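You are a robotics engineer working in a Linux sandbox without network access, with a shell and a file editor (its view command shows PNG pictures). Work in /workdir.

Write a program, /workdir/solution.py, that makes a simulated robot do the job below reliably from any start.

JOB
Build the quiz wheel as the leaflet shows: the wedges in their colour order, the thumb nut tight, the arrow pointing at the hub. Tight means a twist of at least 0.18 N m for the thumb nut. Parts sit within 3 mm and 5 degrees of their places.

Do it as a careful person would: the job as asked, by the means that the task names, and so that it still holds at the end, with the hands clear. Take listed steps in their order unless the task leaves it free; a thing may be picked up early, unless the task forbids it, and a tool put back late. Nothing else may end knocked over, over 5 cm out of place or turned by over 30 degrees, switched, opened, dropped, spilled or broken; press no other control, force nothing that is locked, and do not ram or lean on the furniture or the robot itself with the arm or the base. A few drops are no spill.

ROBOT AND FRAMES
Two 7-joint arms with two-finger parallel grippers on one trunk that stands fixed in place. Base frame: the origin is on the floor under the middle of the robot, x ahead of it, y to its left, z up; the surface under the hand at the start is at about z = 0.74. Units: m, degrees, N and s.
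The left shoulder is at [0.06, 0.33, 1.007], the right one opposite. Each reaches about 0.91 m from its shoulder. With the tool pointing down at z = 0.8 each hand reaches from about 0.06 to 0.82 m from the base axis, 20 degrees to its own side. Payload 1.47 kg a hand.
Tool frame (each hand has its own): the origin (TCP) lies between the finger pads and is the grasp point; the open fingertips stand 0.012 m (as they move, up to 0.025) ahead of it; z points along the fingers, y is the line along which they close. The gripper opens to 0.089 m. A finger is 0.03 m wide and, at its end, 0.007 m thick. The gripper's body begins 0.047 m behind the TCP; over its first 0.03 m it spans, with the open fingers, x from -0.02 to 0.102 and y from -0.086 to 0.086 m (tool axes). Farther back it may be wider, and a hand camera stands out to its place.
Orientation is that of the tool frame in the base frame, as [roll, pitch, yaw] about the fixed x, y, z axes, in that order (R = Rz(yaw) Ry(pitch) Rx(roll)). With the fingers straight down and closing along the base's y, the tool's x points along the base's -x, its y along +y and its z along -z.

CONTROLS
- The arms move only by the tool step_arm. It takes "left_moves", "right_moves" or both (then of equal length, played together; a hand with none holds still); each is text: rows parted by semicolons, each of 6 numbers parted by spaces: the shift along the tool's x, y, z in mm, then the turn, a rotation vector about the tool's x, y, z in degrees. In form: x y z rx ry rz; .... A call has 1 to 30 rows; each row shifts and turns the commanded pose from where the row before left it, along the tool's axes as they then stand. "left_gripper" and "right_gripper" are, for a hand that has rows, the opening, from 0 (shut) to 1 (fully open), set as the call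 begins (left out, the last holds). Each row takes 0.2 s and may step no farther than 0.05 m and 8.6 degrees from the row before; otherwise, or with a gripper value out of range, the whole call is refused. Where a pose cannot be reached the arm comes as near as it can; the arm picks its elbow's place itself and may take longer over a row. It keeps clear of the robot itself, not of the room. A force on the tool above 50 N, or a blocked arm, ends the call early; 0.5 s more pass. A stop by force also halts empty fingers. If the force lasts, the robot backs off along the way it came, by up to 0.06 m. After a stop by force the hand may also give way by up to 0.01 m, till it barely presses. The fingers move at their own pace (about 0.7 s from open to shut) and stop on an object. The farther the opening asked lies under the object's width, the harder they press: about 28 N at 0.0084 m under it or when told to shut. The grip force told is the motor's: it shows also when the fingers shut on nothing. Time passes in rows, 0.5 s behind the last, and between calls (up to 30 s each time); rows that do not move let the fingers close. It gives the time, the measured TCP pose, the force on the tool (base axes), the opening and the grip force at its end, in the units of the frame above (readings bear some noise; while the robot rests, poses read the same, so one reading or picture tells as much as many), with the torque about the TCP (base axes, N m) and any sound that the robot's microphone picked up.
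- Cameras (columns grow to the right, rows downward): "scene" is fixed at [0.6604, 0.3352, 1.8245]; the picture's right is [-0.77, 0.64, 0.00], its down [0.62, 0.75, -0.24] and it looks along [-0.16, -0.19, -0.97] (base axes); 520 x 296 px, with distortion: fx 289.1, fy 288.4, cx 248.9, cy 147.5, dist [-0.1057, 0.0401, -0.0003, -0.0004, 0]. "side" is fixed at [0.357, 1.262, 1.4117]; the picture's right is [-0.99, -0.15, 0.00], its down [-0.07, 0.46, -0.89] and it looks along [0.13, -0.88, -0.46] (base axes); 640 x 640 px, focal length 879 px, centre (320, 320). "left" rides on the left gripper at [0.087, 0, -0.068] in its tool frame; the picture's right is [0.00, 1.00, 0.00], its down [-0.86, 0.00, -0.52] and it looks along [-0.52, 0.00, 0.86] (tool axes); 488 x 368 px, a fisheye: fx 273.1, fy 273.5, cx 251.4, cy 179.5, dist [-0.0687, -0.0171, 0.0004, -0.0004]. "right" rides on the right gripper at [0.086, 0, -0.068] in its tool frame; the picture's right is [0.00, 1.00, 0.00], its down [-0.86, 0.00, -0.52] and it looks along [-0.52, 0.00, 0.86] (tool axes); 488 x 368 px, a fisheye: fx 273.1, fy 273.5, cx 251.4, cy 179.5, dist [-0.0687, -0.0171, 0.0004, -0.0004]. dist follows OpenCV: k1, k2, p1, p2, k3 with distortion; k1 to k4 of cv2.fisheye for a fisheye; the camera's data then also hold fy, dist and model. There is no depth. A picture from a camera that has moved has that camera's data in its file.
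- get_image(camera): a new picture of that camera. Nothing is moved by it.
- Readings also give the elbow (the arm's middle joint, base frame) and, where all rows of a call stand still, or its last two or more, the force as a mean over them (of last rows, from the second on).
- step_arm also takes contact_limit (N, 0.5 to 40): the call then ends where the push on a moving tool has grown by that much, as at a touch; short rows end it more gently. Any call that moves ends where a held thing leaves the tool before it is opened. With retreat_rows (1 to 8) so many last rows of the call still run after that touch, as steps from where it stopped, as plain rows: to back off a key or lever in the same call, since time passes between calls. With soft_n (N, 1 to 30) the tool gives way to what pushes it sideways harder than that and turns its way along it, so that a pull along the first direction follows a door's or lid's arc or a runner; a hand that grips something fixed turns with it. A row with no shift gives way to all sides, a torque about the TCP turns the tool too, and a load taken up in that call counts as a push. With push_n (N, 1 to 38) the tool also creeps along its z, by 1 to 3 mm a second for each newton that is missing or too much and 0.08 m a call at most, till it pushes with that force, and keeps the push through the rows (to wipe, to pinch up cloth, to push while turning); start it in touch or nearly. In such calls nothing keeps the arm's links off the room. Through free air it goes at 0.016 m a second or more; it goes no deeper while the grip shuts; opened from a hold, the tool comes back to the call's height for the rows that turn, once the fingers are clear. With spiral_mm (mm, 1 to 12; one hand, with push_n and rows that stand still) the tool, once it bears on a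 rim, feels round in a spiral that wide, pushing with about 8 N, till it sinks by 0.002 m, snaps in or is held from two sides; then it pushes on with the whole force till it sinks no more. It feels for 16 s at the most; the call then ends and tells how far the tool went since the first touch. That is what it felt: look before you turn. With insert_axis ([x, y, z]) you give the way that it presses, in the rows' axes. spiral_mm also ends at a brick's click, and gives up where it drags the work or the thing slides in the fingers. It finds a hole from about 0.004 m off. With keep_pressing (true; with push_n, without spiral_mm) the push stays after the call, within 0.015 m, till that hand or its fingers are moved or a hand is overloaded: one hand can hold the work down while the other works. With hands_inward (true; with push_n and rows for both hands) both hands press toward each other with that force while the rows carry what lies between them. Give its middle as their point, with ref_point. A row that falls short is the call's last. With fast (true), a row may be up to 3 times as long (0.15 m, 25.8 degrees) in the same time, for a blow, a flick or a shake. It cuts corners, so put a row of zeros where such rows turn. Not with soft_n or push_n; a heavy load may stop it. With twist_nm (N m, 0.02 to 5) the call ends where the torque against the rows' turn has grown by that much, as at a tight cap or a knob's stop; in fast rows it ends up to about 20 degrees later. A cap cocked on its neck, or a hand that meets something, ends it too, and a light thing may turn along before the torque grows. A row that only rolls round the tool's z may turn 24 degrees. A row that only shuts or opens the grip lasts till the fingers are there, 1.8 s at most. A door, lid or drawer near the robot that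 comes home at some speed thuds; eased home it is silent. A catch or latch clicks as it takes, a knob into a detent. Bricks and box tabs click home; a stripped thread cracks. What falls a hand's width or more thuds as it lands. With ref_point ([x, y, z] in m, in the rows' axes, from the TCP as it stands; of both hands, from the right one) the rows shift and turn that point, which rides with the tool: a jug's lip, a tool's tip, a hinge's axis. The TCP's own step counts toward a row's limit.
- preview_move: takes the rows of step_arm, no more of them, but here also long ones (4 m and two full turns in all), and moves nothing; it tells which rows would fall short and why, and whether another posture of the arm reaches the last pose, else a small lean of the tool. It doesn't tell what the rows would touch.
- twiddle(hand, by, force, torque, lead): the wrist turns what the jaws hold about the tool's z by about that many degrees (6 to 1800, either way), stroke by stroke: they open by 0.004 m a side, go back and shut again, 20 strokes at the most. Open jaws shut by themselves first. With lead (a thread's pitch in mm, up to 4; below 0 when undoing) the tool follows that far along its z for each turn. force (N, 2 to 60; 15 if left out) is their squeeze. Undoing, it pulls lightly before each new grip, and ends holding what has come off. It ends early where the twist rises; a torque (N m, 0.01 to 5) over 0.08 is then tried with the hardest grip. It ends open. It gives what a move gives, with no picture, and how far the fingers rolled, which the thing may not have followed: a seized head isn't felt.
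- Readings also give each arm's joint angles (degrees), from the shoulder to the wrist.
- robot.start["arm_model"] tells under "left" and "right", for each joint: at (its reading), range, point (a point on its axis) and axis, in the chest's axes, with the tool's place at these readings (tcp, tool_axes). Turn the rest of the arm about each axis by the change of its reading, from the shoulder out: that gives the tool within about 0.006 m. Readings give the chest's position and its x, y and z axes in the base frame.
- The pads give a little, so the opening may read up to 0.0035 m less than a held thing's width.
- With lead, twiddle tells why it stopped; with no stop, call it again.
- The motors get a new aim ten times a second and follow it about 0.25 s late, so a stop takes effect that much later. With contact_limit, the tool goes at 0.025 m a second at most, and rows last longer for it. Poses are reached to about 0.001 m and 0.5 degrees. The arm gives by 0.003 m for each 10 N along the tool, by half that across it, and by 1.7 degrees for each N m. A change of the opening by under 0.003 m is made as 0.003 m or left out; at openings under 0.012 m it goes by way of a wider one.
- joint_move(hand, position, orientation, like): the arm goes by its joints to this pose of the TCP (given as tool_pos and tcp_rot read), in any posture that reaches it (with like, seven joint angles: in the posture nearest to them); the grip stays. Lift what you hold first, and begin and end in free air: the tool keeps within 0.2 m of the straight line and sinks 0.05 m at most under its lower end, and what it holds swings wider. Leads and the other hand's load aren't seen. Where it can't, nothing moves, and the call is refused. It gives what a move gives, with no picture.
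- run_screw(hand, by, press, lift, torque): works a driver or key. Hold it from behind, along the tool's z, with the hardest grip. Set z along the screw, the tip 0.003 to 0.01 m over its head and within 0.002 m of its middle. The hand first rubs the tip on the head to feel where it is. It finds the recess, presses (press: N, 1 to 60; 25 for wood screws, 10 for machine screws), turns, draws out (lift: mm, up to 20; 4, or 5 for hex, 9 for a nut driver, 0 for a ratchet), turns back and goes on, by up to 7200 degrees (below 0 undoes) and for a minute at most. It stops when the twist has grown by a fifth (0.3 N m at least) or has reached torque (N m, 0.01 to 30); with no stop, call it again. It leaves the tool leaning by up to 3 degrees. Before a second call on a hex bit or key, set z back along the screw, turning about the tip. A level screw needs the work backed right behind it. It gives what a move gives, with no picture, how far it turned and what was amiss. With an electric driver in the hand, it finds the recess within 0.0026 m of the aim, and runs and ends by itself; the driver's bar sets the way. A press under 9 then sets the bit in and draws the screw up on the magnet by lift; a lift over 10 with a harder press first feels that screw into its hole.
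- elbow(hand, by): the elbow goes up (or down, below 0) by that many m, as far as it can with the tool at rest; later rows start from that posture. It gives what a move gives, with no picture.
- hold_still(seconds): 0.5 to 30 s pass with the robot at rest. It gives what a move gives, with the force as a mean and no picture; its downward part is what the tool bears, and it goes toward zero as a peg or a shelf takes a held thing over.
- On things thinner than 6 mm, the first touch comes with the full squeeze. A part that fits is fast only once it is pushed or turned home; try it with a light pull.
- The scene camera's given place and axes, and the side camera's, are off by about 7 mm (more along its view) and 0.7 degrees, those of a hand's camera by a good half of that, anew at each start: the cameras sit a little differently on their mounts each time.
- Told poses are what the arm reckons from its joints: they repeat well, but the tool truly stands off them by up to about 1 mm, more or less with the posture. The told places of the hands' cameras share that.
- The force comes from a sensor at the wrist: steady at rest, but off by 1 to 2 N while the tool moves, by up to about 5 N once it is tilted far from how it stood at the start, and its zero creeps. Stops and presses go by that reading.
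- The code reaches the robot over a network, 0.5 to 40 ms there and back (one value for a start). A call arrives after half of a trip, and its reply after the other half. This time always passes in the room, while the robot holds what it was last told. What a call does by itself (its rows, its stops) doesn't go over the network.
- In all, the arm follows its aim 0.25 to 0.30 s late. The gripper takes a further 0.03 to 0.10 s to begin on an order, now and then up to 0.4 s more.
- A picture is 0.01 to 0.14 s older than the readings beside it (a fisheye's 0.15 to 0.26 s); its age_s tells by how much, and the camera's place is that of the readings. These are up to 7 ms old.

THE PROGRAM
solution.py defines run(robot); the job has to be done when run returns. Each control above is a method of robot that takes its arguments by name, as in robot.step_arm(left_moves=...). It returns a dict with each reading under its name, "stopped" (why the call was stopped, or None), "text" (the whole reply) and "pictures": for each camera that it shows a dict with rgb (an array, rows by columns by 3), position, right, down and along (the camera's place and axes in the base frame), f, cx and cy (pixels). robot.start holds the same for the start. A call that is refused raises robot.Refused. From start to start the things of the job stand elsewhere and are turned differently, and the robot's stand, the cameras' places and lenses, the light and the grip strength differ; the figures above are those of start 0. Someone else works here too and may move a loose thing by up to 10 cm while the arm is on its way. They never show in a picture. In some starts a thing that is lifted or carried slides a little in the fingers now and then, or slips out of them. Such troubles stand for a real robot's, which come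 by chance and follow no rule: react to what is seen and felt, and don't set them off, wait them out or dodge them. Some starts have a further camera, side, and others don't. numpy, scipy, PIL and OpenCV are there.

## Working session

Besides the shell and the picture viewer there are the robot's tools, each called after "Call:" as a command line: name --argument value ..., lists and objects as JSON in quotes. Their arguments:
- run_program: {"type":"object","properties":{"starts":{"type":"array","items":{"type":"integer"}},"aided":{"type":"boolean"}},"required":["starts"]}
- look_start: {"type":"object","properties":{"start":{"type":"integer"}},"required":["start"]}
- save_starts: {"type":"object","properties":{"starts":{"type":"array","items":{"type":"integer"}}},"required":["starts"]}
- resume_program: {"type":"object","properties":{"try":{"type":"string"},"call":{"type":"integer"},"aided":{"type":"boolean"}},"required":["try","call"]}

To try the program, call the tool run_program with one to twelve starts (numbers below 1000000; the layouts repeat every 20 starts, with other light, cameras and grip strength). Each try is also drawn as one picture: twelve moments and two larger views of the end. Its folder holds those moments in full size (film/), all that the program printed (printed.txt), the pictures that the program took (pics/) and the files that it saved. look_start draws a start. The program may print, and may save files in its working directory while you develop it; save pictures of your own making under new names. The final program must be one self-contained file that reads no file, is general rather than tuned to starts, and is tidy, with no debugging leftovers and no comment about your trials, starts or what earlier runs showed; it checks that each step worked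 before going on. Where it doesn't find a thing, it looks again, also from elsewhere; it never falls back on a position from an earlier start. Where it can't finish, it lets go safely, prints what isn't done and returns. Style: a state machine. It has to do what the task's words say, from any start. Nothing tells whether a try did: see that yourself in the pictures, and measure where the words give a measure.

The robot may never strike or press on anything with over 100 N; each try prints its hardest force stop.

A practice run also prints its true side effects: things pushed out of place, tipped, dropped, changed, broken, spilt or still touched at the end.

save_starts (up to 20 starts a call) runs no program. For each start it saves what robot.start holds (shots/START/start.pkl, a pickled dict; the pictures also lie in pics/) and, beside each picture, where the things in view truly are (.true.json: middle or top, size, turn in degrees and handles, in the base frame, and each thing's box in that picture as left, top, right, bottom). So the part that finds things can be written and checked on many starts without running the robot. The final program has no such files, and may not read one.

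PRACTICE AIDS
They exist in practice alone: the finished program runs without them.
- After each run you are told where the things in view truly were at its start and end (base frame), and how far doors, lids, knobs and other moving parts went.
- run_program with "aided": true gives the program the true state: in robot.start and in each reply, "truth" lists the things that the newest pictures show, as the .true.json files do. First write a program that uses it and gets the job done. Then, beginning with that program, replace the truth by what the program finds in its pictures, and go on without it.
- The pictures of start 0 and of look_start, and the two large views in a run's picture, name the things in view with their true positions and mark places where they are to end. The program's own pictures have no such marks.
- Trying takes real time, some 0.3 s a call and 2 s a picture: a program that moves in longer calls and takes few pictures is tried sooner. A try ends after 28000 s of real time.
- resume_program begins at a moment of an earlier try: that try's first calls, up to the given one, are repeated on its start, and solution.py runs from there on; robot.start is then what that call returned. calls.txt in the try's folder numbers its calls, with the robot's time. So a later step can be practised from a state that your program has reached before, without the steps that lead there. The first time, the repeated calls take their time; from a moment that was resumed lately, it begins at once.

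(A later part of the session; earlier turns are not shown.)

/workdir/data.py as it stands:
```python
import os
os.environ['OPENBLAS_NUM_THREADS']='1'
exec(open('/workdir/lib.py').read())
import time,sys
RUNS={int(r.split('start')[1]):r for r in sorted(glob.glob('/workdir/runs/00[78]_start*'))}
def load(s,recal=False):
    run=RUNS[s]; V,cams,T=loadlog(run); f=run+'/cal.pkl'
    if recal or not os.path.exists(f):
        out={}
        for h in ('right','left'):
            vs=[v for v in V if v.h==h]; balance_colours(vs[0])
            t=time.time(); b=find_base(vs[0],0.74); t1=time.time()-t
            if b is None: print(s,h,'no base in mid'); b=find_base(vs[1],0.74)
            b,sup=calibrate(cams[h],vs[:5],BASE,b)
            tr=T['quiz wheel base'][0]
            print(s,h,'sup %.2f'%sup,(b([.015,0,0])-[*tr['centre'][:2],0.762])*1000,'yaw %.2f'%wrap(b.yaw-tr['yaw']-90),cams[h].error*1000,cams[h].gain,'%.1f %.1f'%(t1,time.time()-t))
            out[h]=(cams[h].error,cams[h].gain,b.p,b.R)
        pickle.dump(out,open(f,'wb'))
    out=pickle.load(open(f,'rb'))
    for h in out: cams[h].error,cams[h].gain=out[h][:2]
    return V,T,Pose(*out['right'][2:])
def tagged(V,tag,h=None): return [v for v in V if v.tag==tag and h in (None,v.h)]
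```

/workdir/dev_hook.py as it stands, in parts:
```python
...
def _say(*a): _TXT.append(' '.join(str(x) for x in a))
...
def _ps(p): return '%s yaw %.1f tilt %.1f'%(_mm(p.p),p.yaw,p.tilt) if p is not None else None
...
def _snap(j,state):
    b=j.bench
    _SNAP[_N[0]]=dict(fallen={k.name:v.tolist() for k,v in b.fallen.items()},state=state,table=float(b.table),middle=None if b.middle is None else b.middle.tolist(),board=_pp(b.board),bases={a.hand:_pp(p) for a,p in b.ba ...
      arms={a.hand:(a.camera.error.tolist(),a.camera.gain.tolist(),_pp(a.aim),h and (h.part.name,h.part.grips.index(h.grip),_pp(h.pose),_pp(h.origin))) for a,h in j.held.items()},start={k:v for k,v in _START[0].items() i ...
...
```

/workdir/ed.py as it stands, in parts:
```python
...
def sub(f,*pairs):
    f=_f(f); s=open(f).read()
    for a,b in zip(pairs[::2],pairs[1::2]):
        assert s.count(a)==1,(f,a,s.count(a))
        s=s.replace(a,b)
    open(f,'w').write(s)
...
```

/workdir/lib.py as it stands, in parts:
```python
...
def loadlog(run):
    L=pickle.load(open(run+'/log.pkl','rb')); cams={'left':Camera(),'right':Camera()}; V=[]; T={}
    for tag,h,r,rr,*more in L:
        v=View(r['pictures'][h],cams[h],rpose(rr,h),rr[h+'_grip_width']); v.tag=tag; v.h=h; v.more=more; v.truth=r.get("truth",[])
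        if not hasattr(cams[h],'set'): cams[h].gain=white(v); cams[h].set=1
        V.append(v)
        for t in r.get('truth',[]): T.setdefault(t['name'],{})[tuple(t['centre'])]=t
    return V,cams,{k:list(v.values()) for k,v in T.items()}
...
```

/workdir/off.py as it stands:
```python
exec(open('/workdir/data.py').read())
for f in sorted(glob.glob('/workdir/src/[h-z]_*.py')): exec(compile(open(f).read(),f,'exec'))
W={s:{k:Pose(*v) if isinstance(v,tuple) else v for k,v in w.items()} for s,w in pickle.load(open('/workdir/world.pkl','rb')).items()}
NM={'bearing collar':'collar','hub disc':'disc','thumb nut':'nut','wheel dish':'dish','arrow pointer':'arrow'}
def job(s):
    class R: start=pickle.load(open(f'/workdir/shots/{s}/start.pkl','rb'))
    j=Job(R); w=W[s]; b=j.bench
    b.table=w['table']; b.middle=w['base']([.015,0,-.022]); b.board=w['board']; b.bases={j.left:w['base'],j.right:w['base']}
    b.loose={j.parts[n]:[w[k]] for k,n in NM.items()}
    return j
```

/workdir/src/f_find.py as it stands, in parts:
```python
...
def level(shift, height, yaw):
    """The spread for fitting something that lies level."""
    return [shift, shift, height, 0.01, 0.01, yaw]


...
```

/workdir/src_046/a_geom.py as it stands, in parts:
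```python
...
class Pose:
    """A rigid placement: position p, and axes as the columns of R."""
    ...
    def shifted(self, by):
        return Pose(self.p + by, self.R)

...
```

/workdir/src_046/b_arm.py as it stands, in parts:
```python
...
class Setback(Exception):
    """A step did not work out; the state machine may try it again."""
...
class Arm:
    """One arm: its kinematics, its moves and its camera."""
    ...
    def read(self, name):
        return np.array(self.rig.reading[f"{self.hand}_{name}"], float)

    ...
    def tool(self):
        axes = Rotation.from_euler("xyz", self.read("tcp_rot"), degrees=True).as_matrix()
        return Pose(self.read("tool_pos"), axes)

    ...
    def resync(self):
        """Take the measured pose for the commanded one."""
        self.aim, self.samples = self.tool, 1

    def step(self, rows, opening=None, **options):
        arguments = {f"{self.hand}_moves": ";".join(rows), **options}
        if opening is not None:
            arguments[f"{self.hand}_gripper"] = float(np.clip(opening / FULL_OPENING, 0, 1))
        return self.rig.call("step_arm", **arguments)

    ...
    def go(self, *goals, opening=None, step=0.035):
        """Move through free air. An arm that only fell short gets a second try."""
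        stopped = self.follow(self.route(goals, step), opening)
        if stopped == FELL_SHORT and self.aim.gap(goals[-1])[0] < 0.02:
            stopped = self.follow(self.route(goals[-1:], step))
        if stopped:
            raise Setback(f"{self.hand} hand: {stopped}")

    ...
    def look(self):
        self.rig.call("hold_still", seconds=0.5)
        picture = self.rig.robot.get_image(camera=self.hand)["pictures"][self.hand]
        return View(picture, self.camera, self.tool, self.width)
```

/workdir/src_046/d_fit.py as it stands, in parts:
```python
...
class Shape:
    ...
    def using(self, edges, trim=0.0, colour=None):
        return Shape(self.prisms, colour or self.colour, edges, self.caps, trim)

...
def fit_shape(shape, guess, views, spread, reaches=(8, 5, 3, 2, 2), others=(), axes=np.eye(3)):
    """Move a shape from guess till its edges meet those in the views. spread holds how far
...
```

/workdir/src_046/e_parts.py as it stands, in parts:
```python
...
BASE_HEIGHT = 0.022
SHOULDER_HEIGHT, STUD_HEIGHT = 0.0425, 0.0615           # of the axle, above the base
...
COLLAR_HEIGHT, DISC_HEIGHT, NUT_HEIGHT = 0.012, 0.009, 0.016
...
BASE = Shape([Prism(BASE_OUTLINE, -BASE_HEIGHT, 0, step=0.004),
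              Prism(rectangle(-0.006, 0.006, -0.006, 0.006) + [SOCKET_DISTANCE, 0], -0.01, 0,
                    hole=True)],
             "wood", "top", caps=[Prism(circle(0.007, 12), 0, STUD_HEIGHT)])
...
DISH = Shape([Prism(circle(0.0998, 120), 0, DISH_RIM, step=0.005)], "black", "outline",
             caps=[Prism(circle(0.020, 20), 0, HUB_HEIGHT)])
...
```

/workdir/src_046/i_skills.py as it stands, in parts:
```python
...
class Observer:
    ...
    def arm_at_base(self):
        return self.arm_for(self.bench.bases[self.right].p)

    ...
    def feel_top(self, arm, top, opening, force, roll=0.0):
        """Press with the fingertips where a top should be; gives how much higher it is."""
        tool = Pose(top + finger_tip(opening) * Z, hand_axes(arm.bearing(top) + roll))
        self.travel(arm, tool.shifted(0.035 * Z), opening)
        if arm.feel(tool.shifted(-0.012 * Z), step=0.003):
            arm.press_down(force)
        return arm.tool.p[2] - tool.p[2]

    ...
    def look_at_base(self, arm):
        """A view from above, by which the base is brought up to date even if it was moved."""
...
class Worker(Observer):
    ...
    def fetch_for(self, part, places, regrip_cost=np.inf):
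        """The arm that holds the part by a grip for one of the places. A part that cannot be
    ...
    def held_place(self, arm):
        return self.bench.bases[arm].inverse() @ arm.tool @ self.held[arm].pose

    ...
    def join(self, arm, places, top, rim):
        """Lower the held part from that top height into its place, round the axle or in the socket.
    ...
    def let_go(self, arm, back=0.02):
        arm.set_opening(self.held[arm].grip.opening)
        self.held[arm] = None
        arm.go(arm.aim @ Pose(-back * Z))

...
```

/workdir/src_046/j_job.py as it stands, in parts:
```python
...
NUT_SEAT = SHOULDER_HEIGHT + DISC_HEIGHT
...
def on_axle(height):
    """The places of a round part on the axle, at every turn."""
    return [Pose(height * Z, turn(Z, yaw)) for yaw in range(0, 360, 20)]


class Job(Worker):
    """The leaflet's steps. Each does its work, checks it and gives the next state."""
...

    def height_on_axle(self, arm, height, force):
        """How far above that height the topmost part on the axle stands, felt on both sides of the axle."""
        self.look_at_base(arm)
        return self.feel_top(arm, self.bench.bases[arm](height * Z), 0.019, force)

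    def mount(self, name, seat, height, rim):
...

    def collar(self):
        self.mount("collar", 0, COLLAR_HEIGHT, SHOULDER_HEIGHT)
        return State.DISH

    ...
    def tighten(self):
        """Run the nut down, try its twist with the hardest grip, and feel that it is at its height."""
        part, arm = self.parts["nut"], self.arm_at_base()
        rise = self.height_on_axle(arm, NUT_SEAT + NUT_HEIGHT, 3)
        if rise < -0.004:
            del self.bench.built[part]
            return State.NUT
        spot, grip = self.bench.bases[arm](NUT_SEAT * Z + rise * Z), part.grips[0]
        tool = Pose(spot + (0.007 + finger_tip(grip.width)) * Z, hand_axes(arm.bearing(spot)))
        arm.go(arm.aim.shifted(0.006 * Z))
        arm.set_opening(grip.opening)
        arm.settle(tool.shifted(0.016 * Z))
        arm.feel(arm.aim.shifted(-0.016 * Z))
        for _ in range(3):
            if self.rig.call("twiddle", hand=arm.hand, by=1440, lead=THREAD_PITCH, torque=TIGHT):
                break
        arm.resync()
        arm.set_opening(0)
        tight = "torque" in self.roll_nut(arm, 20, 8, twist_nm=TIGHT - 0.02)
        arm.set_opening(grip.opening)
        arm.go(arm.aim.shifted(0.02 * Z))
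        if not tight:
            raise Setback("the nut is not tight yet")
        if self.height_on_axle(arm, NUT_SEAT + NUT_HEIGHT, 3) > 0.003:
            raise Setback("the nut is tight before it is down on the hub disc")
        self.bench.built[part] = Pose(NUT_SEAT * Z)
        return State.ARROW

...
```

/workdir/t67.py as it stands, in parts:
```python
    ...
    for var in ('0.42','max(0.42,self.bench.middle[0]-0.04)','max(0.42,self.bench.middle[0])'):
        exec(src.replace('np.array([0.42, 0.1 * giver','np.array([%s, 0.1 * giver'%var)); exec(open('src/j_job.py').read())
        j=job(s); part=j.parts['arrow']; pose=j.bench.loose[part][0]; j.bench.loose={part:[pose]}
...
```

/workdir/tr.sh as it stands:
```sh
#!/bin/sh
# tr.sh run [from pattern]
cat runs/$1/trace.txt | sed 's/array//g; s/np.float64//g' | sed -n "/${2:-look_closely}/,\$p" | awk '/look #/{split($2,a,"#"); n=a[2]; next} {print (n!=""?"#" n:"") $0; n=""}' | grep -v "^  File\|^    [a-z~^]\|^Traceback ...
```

View /workdir/v/a.png

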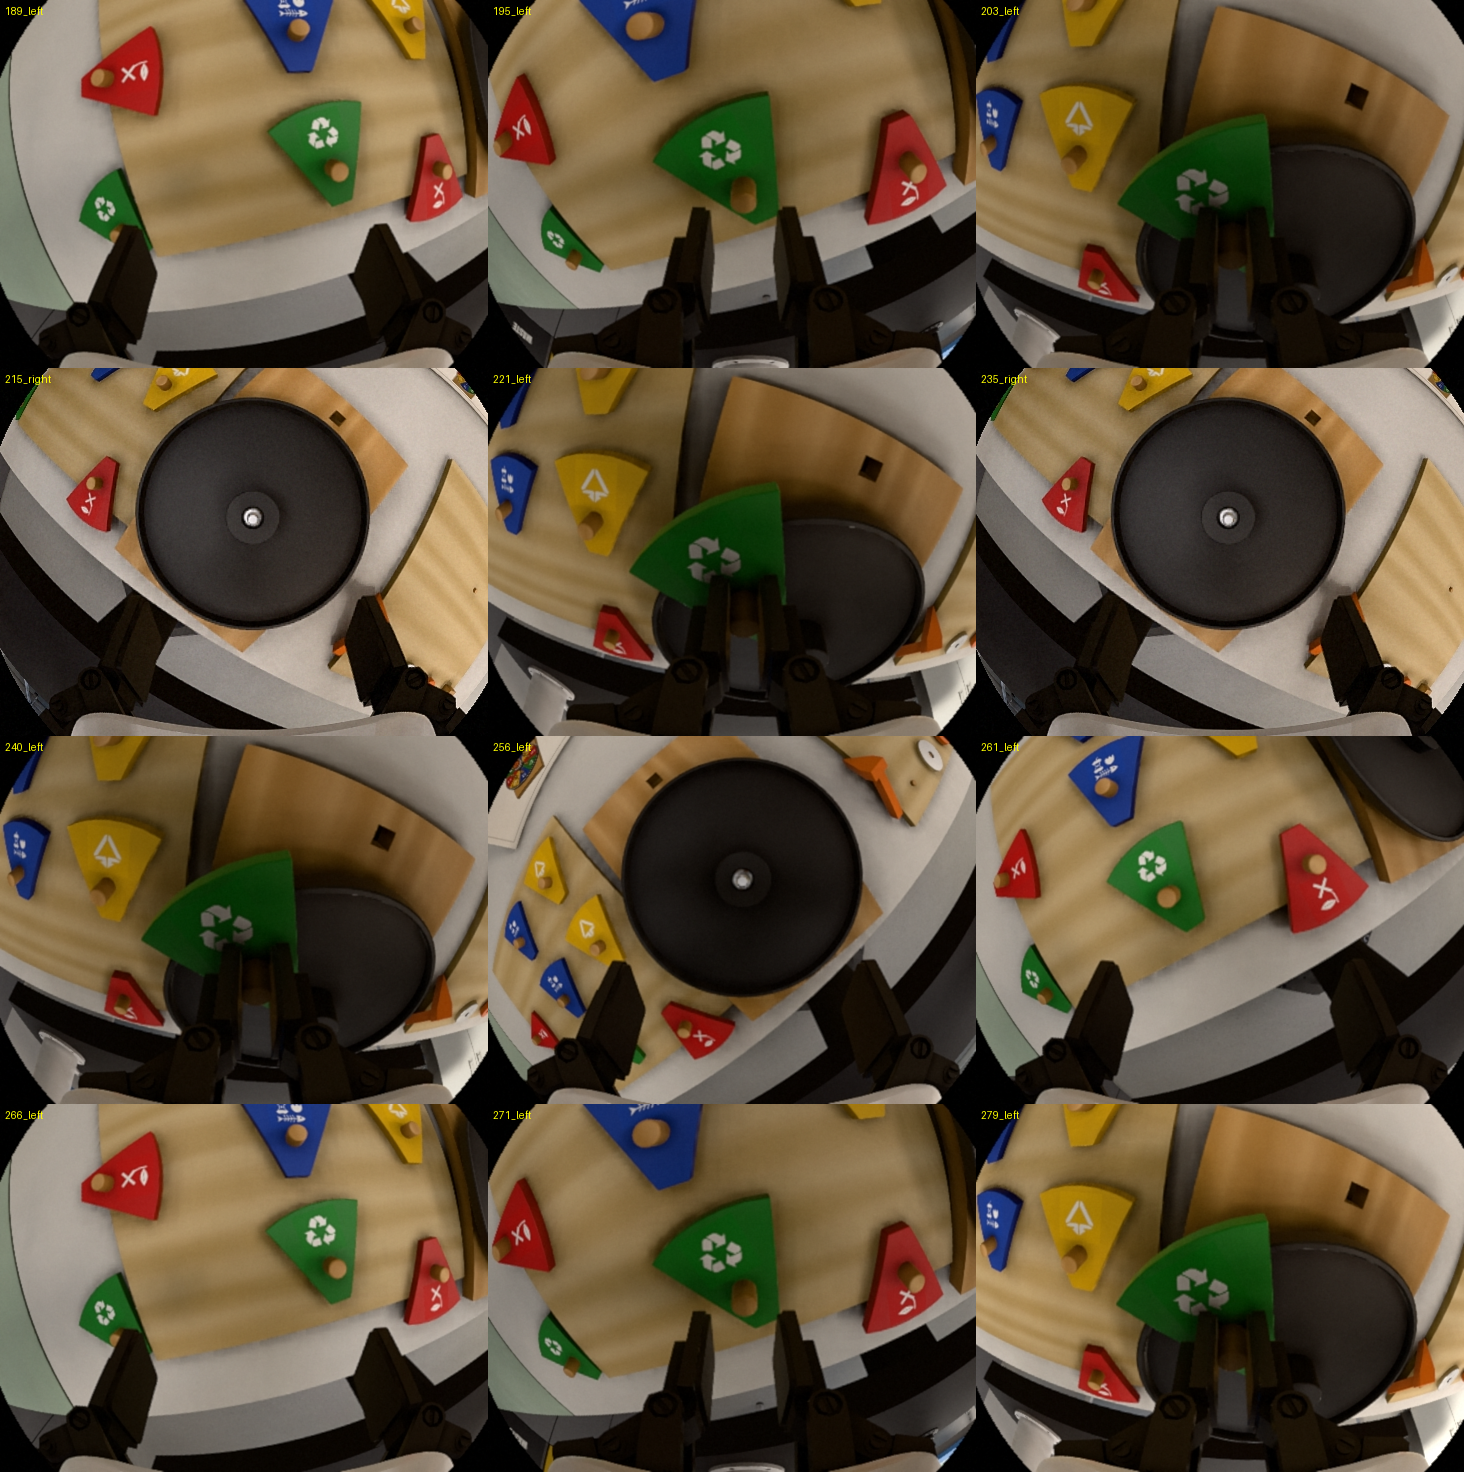

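```bash
cd /workdir && cp -r src src_047 && ./tr.sh 044_start330 "STATE WEDGES" 200 | grep -n "SETBACK" | head; ./tr.sh 044_start330 "STATE WEDGES" 200 | awk '/SETBACK WEDGES/{c++} {print} c==3{exit}' | tail -60; sed -n 185,300p runs/047_start222/calls.txt | cut -c1-60 | sed 's/ s / /; s/step_arm/S/; s/hold_still/h/; s/get_image/IMG/' | tr '\n' ';'
```

```text
16:SETBACK WEDGES the green wedge does not go into the dish
25:SETBACK WEDGES the green wedge does not go into the dish
34:SETBACK WEDGES the green wedge does not go into the dish
STATE WEDGES call 160 t 277.1
   SHORT call 161 right 2 from [362.9  65.8 847. ] yaw 52.4 tilt 179.9 goal [362.9  65.8 864.7] yaw 52.4 tilt 179.9 at [362.2  65.8 859. ] yaw 52.4 tilt 179.8 joints [45.0, 13.1, 8.0, 119.6, -2.7, 47.
#33  look_closely call 171 cpu 2.6 ('green wedge', '[283.6 486.4 748.7] yaw -136.4 tilt 1.3')
  plan_grip call 171 cpu 0.6 ('placing', 'cost 0.4 lean 1 roll 129 open 27', 'twist -0', 'tips', ([ 0. ,  0. , 12.5]))
#34   fit take green sup 0.81 n86 moved [ 0.6 -0.3 -0.6] [0.8 0.7 0.1]
   call 176 step_arm left {'contact_limit': 4} -> row 15 (left): touch [283.9 486.1 783.4] F [0.3, 0.2, 0.1] T [-0.01, 0.04, 0.0] w 0.0265 t 303.8
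   shut 0.0128 [284.  486.1 783.6] F [ 0.4 -0.1  0.9] T [-0.03  0.03  0.01]
  take call 177 cpu 0.1 ('green wedge', 0.0128, ([-0.2,  0. ,  0. ]))
#35   fit measure_held green sup 0.94 n69 moved [-1.3 -0.   1.2] [-1.9 -6.4 -1.4]
  measure_held call 182 cpu 0.2 (([ 0.6,  0.4, -1.3]), ([-0.1,  6.7,  1.4]), 0.0128)
   fit follow_base group2 sup 0.85 n146 moved [-0.9 -0.8  0.1] [-0.  -0.   0.3]
   call 184 step_arm left {'contact_limit': 4} -> row 6 (left): touch [417.3 116.3 823.9] F [-0.1, -0.2, 0.7] T [0.03, -0.05, 0.0] w 0.0128 t 318.8
   call 185 step_arm left {'contact_limit': 4} ->  [401.4 100.3 825.2] F [-0.2, 0.0, -0.1] T [-0.03, 0.02, 0.0] w 0.0128 t 325.1
   call 186 step_arm left {'contact_limit': 4} ->  [399.   96.9 824.6] F [1.9, 2.0, -1.1] T [0.1, -0.08, 0.0] w 0.0128 t 327.2
   call 187 step_arm left {'contact_limit': 4} -> row 12 (left): touch [398.9  97.2 815.7] F [2.1, 1.2, -0.2] T [0.09, -0.1, 0.01] w 0.0128 t 330.1
SETBACK WEDGES the green wedge does not go into the dish
#36   fit follow_base group2 sup 0.88 n274 moved [0.8 0.8 0. ] [-0.   0.  -0.2]
STATE WEDGES call 193 t 339.7
#37   fit measure_held green sup 0.95 n69 moved [-0.2  0.1 -0.2] [-0.3 -1.3  0.2]
  measure_held call 198 cpu 0.0 (([ 0.9,  0.4, -1.1]), ([-0.1,  8. ,  1.2]), 0.0128)
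   fit follow_base group2 sup 0.63 n132 moved [-0.6 -1.   0.1] [-0.  -0.   0.4]
   call 202 step_arm left {'contact_limit': 4} -> row 7 (left): touch [419.1 115.9 824.5] F [0.0, -0.2, 0.4] T [0.04, -0.05, 0.0] w 0.0128 t 354.3
   call 203 step_arm left {'contact_limit': 4} -> row 18 (left): touch [409.3 107.2 825.3] F [-0.6, 0.0, 3.4] T [0.0, -0.12, 0.0] w 0.0128 t 358.4
   call 204 step_arm left {'contact_limit': 4} -> row 4 (left): touch [409.4 106.7 825.3] F [-0.6, -0.5, 2.5] T [0.05, -0.1, -0.01] w 0.0128 t 359.7
SETBACK WEDGES the green wedge does not go into the dish
#38   fit follow_base group2 sup 0.88 n274 moved [0.6 0.7 0. ] [-0.   0.  -0.4]
STATE WEDGES call 210 t 369.2
#39   fit measure_held green sup 0.97 n70 moved [-0.1 -0.1 -0.2] [-0.   0.   0.2]
  measure_held call 215 cpu 0.0 (([ 0.8,  0.5, -0.9]), ([-0.2,  8. ,  1. ]), 0.0128)
   fit follow_base group2 sup 0.66 n130 moved [-0.6 -1.2  0.1] [-0.  -0.   0.6]
   call 217 step_arm left {'contact_limit': 4} -> row 7 (left): touch [418.7 115.6 824.4] F [-0.1, 0.0, 0.2] T [0.01, -0.05, 0.0] w 0.0128 t 382.0
   call 218 step_arm left {'contact_limit': 4} -> row 17 (left): touch [410.5 107.3 825.1] F [-0.5, -0.5, 2.0] T [0.04, -0.06, -0.01] w 0.0128 t 385.9
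   call 219 step_arm left {'contact_limit': 4} -> row 4 (left): touch [411.  107.8 825.2] F [0.3, -0.1, 1.3] T [0.04, -0.05, 0.01] w 0.0128 t 387.3
SETBACK WEDGES the green wedge does not go into the dish
185 333.1 S;186 335.6 S;187 336.6 h;188 336.7 IMG;189 337.9 S;190 338.9 S;191 339.8 S;192 342.3 S;193 348.7 S;194 350.8 S;195 352.2 S;196 353.4 S;197 354.3 S;198 357.0 S;199 360.0 S;200 361.0 h;201 361.0 IMG;202 364.2 S;203 366.7 S;204 369.3 S;205 370.3 h;206 370.3 IMG;207 371.7 S;208 374.2 S;209 380.6 S;210 382.7 S;211 384.3 S;212 385.4 S;213 386.4 S;214 388.5 S;215 394.0 S;216 395.4 S;217 396.3 S;218 397.4 S;219 399.6 S;220 400.6 h;221 400.6 IMG;222 402.6 S;223 403.8 S;224 404.8 h;225 404.8 IMG;226 405.9 S;227 407.2 S;228 408.4 S;229 409.4 h;230 409.4 IMG;231 414.4 S;232 415.9 S;233 418.5 S;234 419.5 h;235 419.5 IMG;236 423.0 S;237 424.3 S;238 426.1 S;239 428.1 S;240 430.6 S;241 431.6 h;242 431.6 IMG;243 433.3 S;244 434.2 S;245 436.7 S;246 443.1 S;247 445.2 S;248 446.6 S;249 447.7 S;250 448.6 S;251 451.4 S;252 454.3 S;253 455.3 h;254 455.3 IMG;255 458.5 S;256 461.0 S;257 463.6 S;258 464.6 h;259 464.6 IMG;260 465.9 S;261 466.8 S;262 467.7 S;263 470.2 S;264 476.5 S;265 478.8 S;266 480.0 S;267 481.1 S;268 482.1 S;269 484.8 S;270 487.9 S;271 488.9 h;272 488.9 IMG;273 492.1 S;274 494.7 S;275 497.2 S;276 498.2 h;277 498.2 IMG;278 499.4 S;279 500.4 S;280 501.3 S;281 503.6 S;282 509.9 S;283 511.3 S;284 512.4 S;285 513.3 S;286 515.6 S;287 520.7 S;288 522.0 S;289 523.0 S;290 524.1 S;291 526.3 S;292 527.3 h;293 527.3 IMG;294 529.3 S;295 530.3 S;296 531.3 h;297 531.3 IMG;298 532.7 S;299 533.6 S;300 534.6 h;
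```

```bash
cd /workdir && cat src/b_arm.py | sed -n '/def follow/,$p'; grep -n "def knob_grips" -A22 src/g_plan.py; sed -n 1,32p src/e_parts.py
```

```text
    def follow(self, poses, opening=None, **options):
        """Go through the poses. Gives the reason if the robot stopped on the way."""
        for first in range(0, len(poses), 28):
            rows = []
            for pose in poses[first:first + 28]:
                move = self.aim.inverse() @ pose
                rows.append(" ".join(f"{value:.4f}" for value in
                                     np.r_[move.p * 1000, np.degrees(spin_of(move.R))]))
                self.aim = pose
            stopped = self.step(rows + [STILL], opening, **options)
            distance, angle = self.aim.gap(self.tool)
            if stopped or distance > 0.004 or angle > 2.5:
                self.resync()
                return stopped or FELL_SHORT
            if distance > 0.0015:
                self.samples = 0
            if np.linalg.norm(self.read("force")) < 4:
                self.samples = min(self.samples + 1, 5)
                self.aim = self.aim.toward(self.tool, 1 / self.samples)
        return ""

    def route(self, goals, step):
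        """Poses along straight lines from goal to goal."""
        poses = [self.aim]
        for goal in goals:
            if goal is goals[-1] or max(poses[-1].gap(goal)) > 1e-5:
                poses += self.line(poses[-1], goal, step)
        return poses[1:]

    def go(self, *goals, opening=None, step=0.035):
        """Move through free air. An arm that only fell short gets a second try."""
        stopped = self.follow(self.route(goals, step), opening)
        if stopped == FELL_SHORT and self.aim.gap(goals[-1])[0] < 0.02:
            stopped = self.follow(self.route(goals[-1:], step))
        if stopped:
            raise Setback(f"{self.hand} hand: {stopped}")

    def settle(self, goal):
        """Go to a nearby pose, and make up for what the arm lands off it."""
        self.go(goal, step=0.01)
        for _ in range(2):
            if flat_distance(self.tool.p, goal.p) > 0.0003:
                self.go(self.aim.shifted((goal.p - self.tool.p) * [1, 1, 0]))

    def feel(self, *goals, force=4, step=0.002):
        """Move slowly till the hand meets something; tells whether it did."""
        return bool(self.follow(self.route(goals, step), contact_limit=force))

    def press_down(self, force, **options):
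        self.step([STILL] * (2 + force // 5), push_n=force, insert_axis=(self.aim.R.T @ -Z).tolist(), **options)
        self.resync()

    def set_opening(self, opening):
        self.step([STILL] * 3, opening)

    def swing_to(self, goal):
        """Go by the joints, high above the table, into the elbow-up posture."""
        orientation = Rotation.from_matrix(goal.R).as_euler("xyz", degrees=True)
        stopped = self.rig.call("joint_move", hand=self.hand, position=goal.p.tolist(),
                                orientation=orientation.tolist(),
                                like=self.posture(goal).tolist())
        self.resync()
        if stopped:
            raise Setback(f"{self.hand} arm: {stopped}")

    def look(self):
        self.rig.call("hold_still", seconds=0.5)
        picture = self.rig.robot.get_image(camera=self.hand)["pictures"][self.hand]
        return View(picture, self.camera, self.tool, self.width)
113:def knob_grips():
114-    """Grips on a wedge's knob, best upright and with the camera over the wedge."""
115-    return [Grip(Pose((WEDGE_HEIGHT + 0.0025 + abs(pitch) / 4500) * Z, hand_axes(yaw, pitch)), 0.013, slack,
116-                 (yaw / 75) ** 4 + abs(pitch) / 3, sink=0.0025)
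117-            for yaw in range(-120, 121, 10) for pitch in (0, -15, 15) for slack in (0.007, 0.0035)]
118-
119-
120-def end_grips():
121-    """Grips on the nose and the rim of a wedge that lies on its knob, which leave that free."""
122-    nose, rim = wedge_outline()[:, 0].min(), wedge_outline()[:, 0].max()
123-    return [Grip(Pose([(nose + rim) / 2, 0, depth], turn(X, pitch) @ turn(Z, flip)) @ Pose(aside * X),
124-                 rim - nose, slack, (pitch / 20) ** 2 + (0.008 - depth) * 500 + abs(aside) * 200, "passing")
125-            for pitch, flip, depth, aside, slack in itertools.product(
126-                (-55, -40, -25, -10, 10, 25, 40, 55), (-90, 90), (0.008, 0.006, 0.0045, 0.003),
127-                (0, -0.006, 0.006), (0.007, 0.0035))]
128-
129-
130-def head_grips():
131-    """Grips on the two parallel flanks of the arrow's head."""
132-    middle = np.array([-0.001, 0, HEAD_BOTTOM + 0.006])
133-    return [Grip(Pose(middle, hand_axes(yaw, pitch)) @ Pose(0.012 * Z), 0.028, slack, (pitch / 40) ** 2)
134-            for yaw in (0, 180) for pitch in range(-40, 41, 10) for slack in (0.007, 0.0035)]
135-


# ---------------------------------------------------------------- the parts

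def ring(radius, bore, height, colour, edges):
    """A ring whose origin is the middle of its underside."""
    return Shape([Prism(circle(radius, 40), 0, height), Prism(circle(bore, 20), 0, height, hole=True)],
                 colour, edges)


def wedge_outline():
    inner, outer, gap, half = 0.021, 0.095, 0.00038, np.radians(22.5)
    arc = np.linspace(-1, 1, 9) * (half - np.arcsin(gap / outer))
    y = inner * np.tan(half) - gap / np.cos(half)
    outline = np.vstack([[inner, -y], outer * np.c_[np.cos(arc), np.sin(arc)], [inner, y]])
    return outline - [KNOB_RADIUS, 0]


WEDGE_ORDER = ("green", "red", "yellow", "blue") * 2    # anticlockwise, from the arrow's left

BASE_HEIGHT = 0.022
SHOULDER_HEIGHT, STUD_HEIGHT = 0.0425, 0.0615           # of the axle, above the base
SOCKET_DISTANCE, SOCKET_DEPTH = 0.122, 0.017
BOARD_HEIGHT = 0.012
COLLAR_HEIGHT, DISC_HEIGHT, NUT_HEIGHT = 0.012, 0.009, 0.016
DISH_FLOOR, DISH_RIM, HUB_HEIGHT = 0.005, 0.012, 0.030
KNOB_RADIUS = 0.0495                                    # from the axle to a seated wedge's knob
WEDGE_HEIGHT, KNOB_HEIGHT = 0.010, 0.026
HEAD_BOTTOM, ARROW_HEIGHT = 0.0623, 0.074

# The base's origin is at the axle's foot, with x toward the socket.
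BASE_OUTLINE = rectangle(-0.115, 0.145, -0.085, 0.085)
```

```bash
cd /workdir && cat > t79.py <<'E'
exec(open('/workdir/off.py').read())
import re
A=[];B=[];N=[]
for run in sorted(sum([glob.glob('runs/%s_*'%p) for p in sys.argv[1:]],[])):
    L=open(run+'/trace.txt').read().split('\n'); st=None; C=[]
    for l in L:
        if l.startswith('STATE'): st=l.split()[1]
        m=re.search(r'look #(\d+)',l)
        if m: last=int(m.group(1))
        if l.startswith('  feel_top') and st in('COLLAR','DISH'): C.append((st,last))
    V,cams,T=loadlog(run); F=pickle.load(open(run+'/fits.pkl','rb'))
    for st,i in C:
        v=V[i]; v.camera.error,v.camera.gain=v.more
        base=[Pose(f[5],f[6]) for f in F if i in f[2] and f[1]=='base' and f[0]=='follow_base'][-1]
        s=[fit_shape(sh,base@Pose(COLLAR_HEIGHT*Z),[v],level(0.002,0.0001,1),(4,3,2,2),[(BASE,base)]).support for sh in (DISH,DISH.using('top'))]
        if st=='DISH': A.append(s[0]); B.append(s[1])
        else: N.append(max(s))
print(np.sort(A)); print(np.sort(B)); print(max(N))
E
python3 t79.py 046 044 042 035 027; for r in 027 035 042 044 046; do python3 sm.py $r | grep -o "^[0-9]*_start[0-9]*\|![A-Z]*:[a-z ]*not go in" | tr '\n' ' ' | sed 's/\([0-9]*_start\)/\n\1/g' | grep '!' ; done
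```

```text
[0.76 0.8  0.8  0.8  0.88 0.89 0.9  0.9  0.9  0.9  0.91 0.91 0.91 0.91 0.91 0.92 0.93 0.93 0.93 0.94 0.94 0.94 0.94 0.94 0.95 0.95 0.95 0.95 0.95 0.96 0.96 0.96 0.97
 0.97 0.97 0.97 0.97 0.97 0.97 0.97 0.97 0.98 0.98 0.98 0.98 0.99 0.99 0.99 0.99 0.99 0.99 0.99 0.99 1.   1.   1.   1.   1.   1.   1.  ]
[0.71 0.75 0.76 0.77 0.77 0.78 0.81 0.81 0.82 0.84 0.9  0.9  0.91 0.92 0.92 0.92 0.92 0.93 0.93 0.93 0.93 0.93 0.94 0.94 0.94 0.94 0.94 0.95 0.95 0.95 0.95 0.96 0.96
 0.97 0.97 0.97 0.97 0.97 0.97 0.97 0.98 0.98 0.98 0.98 0.99 0.99 0.99 0.99 0.99 0.99 0.99 0.99 0.99 0.99 0.99 1.   1.   1.   1.   1.  ]
0.05894034535103667
027_start161 !ARR:the arrow does not go in 
027_start162 !WED:the green wedge does not go in !WED:the green wedge does not go in !WED:the green wedge does not go in !WED:the red wedge does not go in !WED:the red wedge does not go in !WED:the red wedge does not go in 
027_start165 !WED:the blue wedge does not go in 
027_start166 !WED:the yellow wedge does not go in 
035_start185 !WED:the blue wedge does not go in 
035_start188 !WED:the red wedge does not go in !WED:the red wedge does not go in !WED:the red wedge does not go in 
035_start193 !WED:the green wedge does not go in 
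042_start316 !WED:the red wedge does not go in 
044_start330 !WED:the green wedge does not go in !WED:the green wedge does not go in !WED:the green wedge does not go in 
046_start348 !WED:the yellow wedge does not go in 
```

```bash
cd /workdir && cat > e.py <<'E'
exec(open('ed.py').read())
s=open('src/j_job.py').read()
a=s.index('    def height_on_axle'); b=s.index('    def collar(self)')
new='''    def shows_on_axle(self, arm, part, seat):
        """Whether a look from above shows the part round the axle, and not just beside it."""
        view = self.look_at_base(arm)
        base = self.bench.bases[arm]
        return fit_shape(part.shape, base @ Pose(seat * Z), [view], level(0.002, 0.0001, 1), (4, 3, 2, 2),
                         [(BASE, base)]).support > 0.55

    def rise_on_axle(self, arm, height, force):
        """How far above that height the topmost part on the axle stands, felt on both sides of the axle."""
        return self.feel_top(arm, self.bench.bases[arm](height * Z), 0.019, force)

    def mount(self, name, seat, height, rim):
        """Slide a part down the axle, see that it is there, press on it and feel that it is at its
        height. One that has left the fingers may well have fallen into place."""
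        bench, part = self.bench, self.parts[name]
        if part in bench.built or part in bench.fallen and self.shows_on_axle(self.arm_at_base(), part, seat):
            arm = self.arm_at_base()
        else:
            arm = self.fetch_for(part, on_axle(seat))
            self.join(arm, on_axle(seat), STUD_HEIGHT, rim)
            self.let_go(arm)
        bench.built[part] = Pose(seat * Z)
        bench.fallen.pop(part, None)
        if not self.shows_on_axle(arm, part, seat) or abs(self.rise_on_axle(arm, seat + height, 8)) > 0.003:
            del bench.built[part]
            bench.fallen[part] = bench.bases[arm](-BASE_HEIGHT * Z)
            raise Setback(f"the {name} is not seated")

'''
open('src/j_job.py','w').write(s[:a]+new+s[b:])
sub('j_job','''        rise = self.height_on_axle(arm, NUT_SEAT + NUT_HEIGHT, 3)
''','''        self.look_at_base(arm)
        rise = self.rise_on_axle(arm, NUT_SEAT + NUT_HEIGHT, 3)
''')
sub('j_job','''        if self.height_on_axle(arm, NUT_SEAT + NUT_HEIGHT, 3) > 0.003:
''','''        self.look_at_base(arm)
        if self.rise_on_axle(arm, NUT_SEAT + NUT_HEIGHT, 3) > 0.003:
''')
E
python3 e.py; grep -n "height_on_axle" src/*.py dev_*.py
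cat > dev_x.py <<'E'


class _Stop(Exception): pass
_w=Job.wedges; _cnt=[0]
def _wedges(self):
    _cnt[0]+=1
    if _cnt[0]>3 or self.bench.wheel: _snap(self,'WEDGES'); raise _Stop()
    return _w(self)
Job.wedges=_wedges
_fe=Arm.feel
def _feel(self,*a,**k):
    r=_fe(self,*a,**k); j=_J[0]
    if j and j.held[self] and j.held[self].part.is_wedge: _say('      held at',_ps(j.held_place(self)),'r %.1f'%(1000*np.hypot(*j.held_place(self).p[:2])))
    return r
Arm.feel=_feel
_J=[None]; _ji=Job.__init__
def _init(self,r): _ji(self,r); _J[0]=self
Job.__init__=_init
E
./build.sh dev_hook.py dev_x.py dev_run.py
```

```text
2164 solution.py
```

Call:
run_program --starts '[222,330]' --aided true

```text
start 222: the program ran to its end; ended at 297 s after 165 calls; force stops 0; side effects: none; picture: runs/048_start222/film.png
truly, at the start (base frame, m): quiz wheel base middle [0.529, -0.085, 0.782], turned -94.0 degrees; bearing collar middle [0.538, -0.241, 0.758], turned 85.0 degrees; wheel dish middle [0.543, -0.38, 0.767], turned 94.0 degrees; blue wedge middle [0.606, 0.178, 0.761], turned -93.0 degrees; yellow wedge middle [0.604, 0.078, 0.761], turned -92.0 degrees; red wedge middle [0.368, 0.085, 0.761], turned 91.0 degrees; green wedge middle [0.41, 0.182, 0.761], turned -85.0 degrees; blue wedge middle [0.508, 0.18, 0.761], turned -100.0 degrees; yellow wedge middle [0.506, 0.08, 0.761], turned -94.0 degrees; red wedge middle [0.511, 0.316, 0.761], turned 169.0 degrees; green wedge middle [0.4, 0.359, 0.753], turned -63.0 degrees; hub disc middle [0.383, -0.352, 0.756], turned 94.0 degrees; arrow pointer middle [0.406, -0.231, 0.749], turned 94.0 degrees; thumb nut middle [0.388, -0.422, 0.76], turned 94.0 degrees; wedge board middle [0.508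, 0.18, 0.744], turned -91.0 degrees; wheel parts board middle [0.504, -0.383, 0.758], turned -86.0 degrees
truly, at the end (base frame, m): quiz wheel base middle [0.529, -0.085, 0.782], turned -94.0 degrees; bearing collar middle [0.513, -0.084, 0.768], turned 81.0 degrees; wheel dish middle [0.513, -0.084, 0.789], turned 131.0 degrees; blue wedge middle [0.606, 0.178, 0.761], turned -93.0 degrees; yellow wedge middle [0.604, 0.078, 0.761], turned -92.0 degrees; red wedge middle [0.368, 0.085, 0.761], turned 91.0 degrees; green wedge middle [0.558, -0.049, 0.792], turned -49.0 degrees; blue wedge middle [0.508, 0.18, 0.761], turned -100.0 degrees; yellow wedge middle [0.506, 0.08, 0.761], turned -94.0 degrees; red wedge middle [0.511, 0.316, 0.761], turned 169.0 degrees; green wedge middle [0.4, 0.359, 0.753], turned -63.0 degrees; hub disc middle [0.383, -0.352, 0.756], turned 94.0 degrees; arrow pointer middle [0.406, -0.231, 0.749], turned 94.0 degrees; thumb nut middle [0.388, -0.422, 0.76], turned 94.0 degrees; wedge board middle [0.508, 0.18, 0.744], turned -91.0 degrees; wheel parts board middle [0.504, -0.383, 0.758], turned -86.0 degrees
_Stop()

start 330: the program ran to its end; ended at 303 s after 163 calls; force stops 0; side effects: none; picture: runs/048_start330/film.png
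truly, at the start (base frame, m): quiz wheel base middle [0.435, 0.031, 0.782], turned -90.0 degrees; bearing collar middle [0.321, -0.109, 0.758], turned -87.0 degrees; wheel dish middle [0.45, -0.251, 0.767], turned 88.0 degrees; blue wedge middle [0.511, 0.332, 0.761], turned -91.0 degrees; yellow wedge middle [0.532, 0.207, 0.761], turned 144.0 degrees; red wedge middle [0.316, 0.229, 0.761], turned -97.0 degrees; green wedge middle [0.315, 0.329, 0.761], turned -84.0 degrees; blue wedge middle [0.413, 0.33, 0.761], turned -98.0 degrees; yellow wedge middle [0.414, 0.23, 0.761], turned -92.0 degrees; red wedge middle [0.437, 0.554, 0.753], turned -96.0 degrees; green wedge middle [0.278, 0.481, 0.761], turned 133.0 degrees; hub disc middle [0.43, -0.096, 0.756], turned 5.0 degrees; arrow pointer middle [0.246, -0.307, 0.753], turned 9.0 degrees; thumb nut middle [0.311, -0.221, 0.76], turned 102.0 degrees; wedge board middle [0.413, 0.33, 0.744], turned -89.0 degrees; quiz wheel leaflet middle [0.753, 0.03, 0.873], turned -88.0 degrees
truly, at the end (base frame, m): quiz wheel base middle [0.424, 0.031, 0.782], turned -91.0 degrees; bearing collar middle [0.409, 0.032, 0.768], turned -46.0 degrees; wheel dish middle [0.409, 0.031, 0.789], turned 126.0 degrees; blue wedge middle [0.511, 0.332, 0.761], turned -91.0 degrees; yellow wedge middle [0.532, 0.207, 0.761], turned 144.0 degrees; red wedge middle [0.316, 0.229, 0.761], turned -97.0 degrees; green wedge middle [0.452, 0.069, 0.792], turned -46.0 degrees; blue wedge middle [0.413, 0.33, 0.761], turned -98.0 degrees; yellow wedge middle [0.414, 0.23, 0.761], turned -92.0 degrees; red wedge middle [0.437, 0.554, 0.753], turned -96.0 degrees; green wedge middle [0.278, 0.481, 0.761], turned 133.0 degrees; hub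 disc middle [0.43, -0.096, 0.756], turned 5.0 degrees; arrow pointer middle [0.246, -0.307, 0.753], turned 9.0 degrees; thumb nut middle [0.311, -0.221, 0.76], turned 102.0 degrees; wedge board middle [0.413, 0.33, 0.744], turned -89.0 degrees; wheel parts board middle [0.41, -0.25, 0.758], turned -92.0 degrees
_Stop()
```

```bash
cd /workdir && ./tr.sh 048_start222 "STATE WEDGES" 200 | head -24; ./tr.sh 048_start222 "calibrate" 200 | grep -A1 calibrate; cat > dev_y.py <<'E'


def _experiment(j):
    L,R=j.left,j.right
    L.resync(); R.resync()
    _say('left tool',_ps(L.tool),L.tool.R.tolist(),'F',L.read('force'),L.width)
    L.look()
    L.rig.robot.get_image(camera='side')
    spot=L.tool.p*[1,1,0]+[0,0,0.79]
    L.go(L.aim.shifted(0.01*Z)); L.look()
    L.go(L.aim.shifted(0.04*Z)); L.look()
E
python3 -c "
import pickle;print([(k,v['state']) for k,v in pickle.load(open('runs/048_start222/snap.pkl','rb')).items()])"
```

```text
STATE WEDGES call 125 t 232.8
   SHORT call 126 right 2 from [515.1 -82.9 847.1] yaw 28.4 tilt 179.9 goal [515.1 -82.9 864.7] yaw 28.4 tilt 179.9 at [514.6 -83.2 859.6] yaw 28.4 tilt 179.9 joints [36.2, 16.3, -8.3, 115.1, 3.3, 48.
#25  look_closely call 137 cpu 3.9 ('green wedge', '[401.9 182.3 747.7] yaw 4.9 tilt 2.7')
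  plan_grip call 137 cpu 0.6 ('placing', 'cost 0.0 lean 3 roll 8 open 27', 'twist -0', 'tips', ([ 0. ,  0. , 12.5]))
#26   fit take green sup 0.73 n105 moved [-0.6 -0.1 -0.7] [-0.3 -0.3  0.4]
   call 143 step_arm left {'contact_limit': 4} -> row 15 (left): touch [401.2 183.8 783.7] F [-0.4, 0.7, 0.2] T [-0.08, -0.04, -0.01] w 0.0268 t 261.9
   shut 0.0128 [401.3 183.9 784.2] F [0.1 0.8 0.8] T [-0.02 -0.05 -0.01]
  take call 144 cpu 0.1 ('green wedge', 0.0128, ([-0.6,  0. ,  0. ]))
      held at [52.6 52.7 37.4] yaw 44.9 tilt 0.1 r 74.5
#27   fit measure_held green sup 0.74 n72 moved [-3.4 -0.8 -4.2] [-0.3 -1.3 -0.1]
  measure_held call 149 cpu 0.2 (([-3.7, -0.3,  4.2]), ([-0.7,  1.1,  0.1]), 0.0128)
   fit follow_base group2 sup 0.83 n157 moved [-0.1 -0.6  0. ] [0. 0. 0.]
   call 153 step_arm left {'contact_limit': 4} ->  [574.5 -33.3 822.9] F [-0.4, 0.1, -0.2] T [-0.03, -0.05, 0.0] w 0.0128 t 277.2
      held at [53.3 52.9 22.1] yaw 45.1 tilt 0.2 r 75.1
   call 154 step_arm left {'contact_limit': 4} ->  [559.1 -48.5 823.1] F [-0.2, 0.2, -0.6] T [-0.03, 0.01, 0.0] w 0.0128 t 283.5
   call 155 step_arm left {'contact_limit': 4} ->  [553.9 -53.1 822.8] F [-0.9, -0.1, -0.5] T [-0.02, -0.01, 0.01] w 0.0128 t 285.9
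      held at [33.8 31.9 22. ] yaw 45.1 tilt 0.2 r 46.5
   call 156 step_arm left {'contact_limit': 4} -> row 7 (left): touch [553.1 -53.6 818.3] F [-1.5, -0.6, 0.7] T [-0.04, 0.02, -0.03] w 0.0128 t 287.8
      held at [33.1 31.4 17.5] yaw 45.1 tilt 0.2 r 45.6
  let_go green wedge [34.5 32.7 19.7] yaw 45.2 tilt 0.2 F [-0.5  0.4 -0.4] call 157
#29   fit follow_base group2 sup 0.91 n261 moved [-0.2  0.7  0. ] [-0.  0. -0.]
  follow_wheel call 165 cpu 0.1 {0: '-2.5/2.1'}
   fit wedges green sup 1.00 n150 moved [ 0.1 -0.1 -0.4] [-0.1 -0.8  0.1]
    Job(robot).work()
   calibrate sup 1.00 [-0.5 -0.9 -0.8 -9.9  0.3 -1.6]
  learn_base call 22 cpu 1.6 ('right', '[514.6 -83.8 762.2] yaw -3.4 tilt 0.0')
--
#11   calibrate sup 1.00 [-2.4  3.4  8.1 -4.4  1.3  0.4]
  learn_base call 49 cpu 2.5 ('left', '[513.8 -83.9 761.7] yaw -3.2 tilt 0.0')
[(0, 'SURVEY'), (55, 'COLLAR'), (92, 'DISH'), (125, 'WEDGES'), (165, 'WEDGES')]
```

```bash
cd /workdir && cat > t80.py <<'E'
import glob,re,numpy as np
T=[];N=[];M=[]
for run in sum([glob.glob('runs/%s_*'%p) for p in('042','044','046')],[]):
    L=open(run+'/trace.txt').read().replace('array','').split('\n'); st=None
    for i,l in enumerate(L):
        if l.startswith('STATE'): st=l.split()[1]
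        if st=='WEDGES' and l.startswith('  measure_held'):
            m=re.findall(r'\[(.*?)\]',l); M.append([float(x) for x in m[0].split(',')]+[float(x) for x in m[-1].split(',')])
        if st=='WEDGES' and l.startswith('  let_go') and 'contact_limit' in L[i-2]:
            s=L[i-2]; F=[float(x) for x in re.search(r'F \[(.*?)\]',s).group(1).split(',')]
            (T if 'touch' in s else N).append(np.hypot(*F[:2]))
print(len(T),len(N),np.percentile(N,[0,10,50,90,100]))
M=np.array(M); np.set_printoptions(precision=1,suppress=True); print(np.percentile(M,[0,1,10,50,90,99,100],axis=0))
E
python3 t80.py; python3 - <<'E'
import re
L=open('/workdir/runs/047_start222/calls.txt').read().split('\n')
print([l for l in L[160:190]])
E
```

```text
26 262 [0.         0.36055513 1.64012195 2.98109996 4.04969135]
[[-4.  -0.9 -1.3 -0.9 -7.  -8.6]
 [-2.6 -0.8 -0.7 -0.6 -3.9 -4.3]
 [-1.3 -0.5  0.5 -0.2 -1.1 -1. ]
 [-0.2 -0.1  1.   0.  -0.1  0. ]
 [ 0.8  0.3  1.8  0.3  1.1  1. ]
 [ 1.7  0.7  3.9  0.8  6.7  3.4]
 [ 1.9  0.9  4.4  1.1  8.   5.1]]
['161 287.0 s step_arm', '162 288.5 s step_arm', '163 291.3 s step_arm', '164 292.3 s hold_still', '165 292.3 s get_image', '166 295.8 s step_arm', '167 297.4 s step_arm', '168 299.1 s step_arm', '169 301.1 s step_arm', '170 303.6 s step_arm', '171 304.6 s hold_still', '172 304.6 s get_image', '173 305.8 s step_arm', '174 308.4 s step_arm', '175 314.7 s step_arm', '176 316.9 s step_arm', '177 318.5 s step_arm', '178 319.6 s step_arm', '179 320.5 s step_arm', '180 323.3 s step_arm', '181 326.4 s step_arm', '182 327.4 s hold_still', '183 327.4 s get_image', '184 330.6 s step_arm', '185 333.1 s step_arm', '186 335.6 s step_arm', '187 336.6 s hold_still', '188 336.7 s get_image', '189 337.9 s step_arm', '190 338.9 s step_arm']
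```

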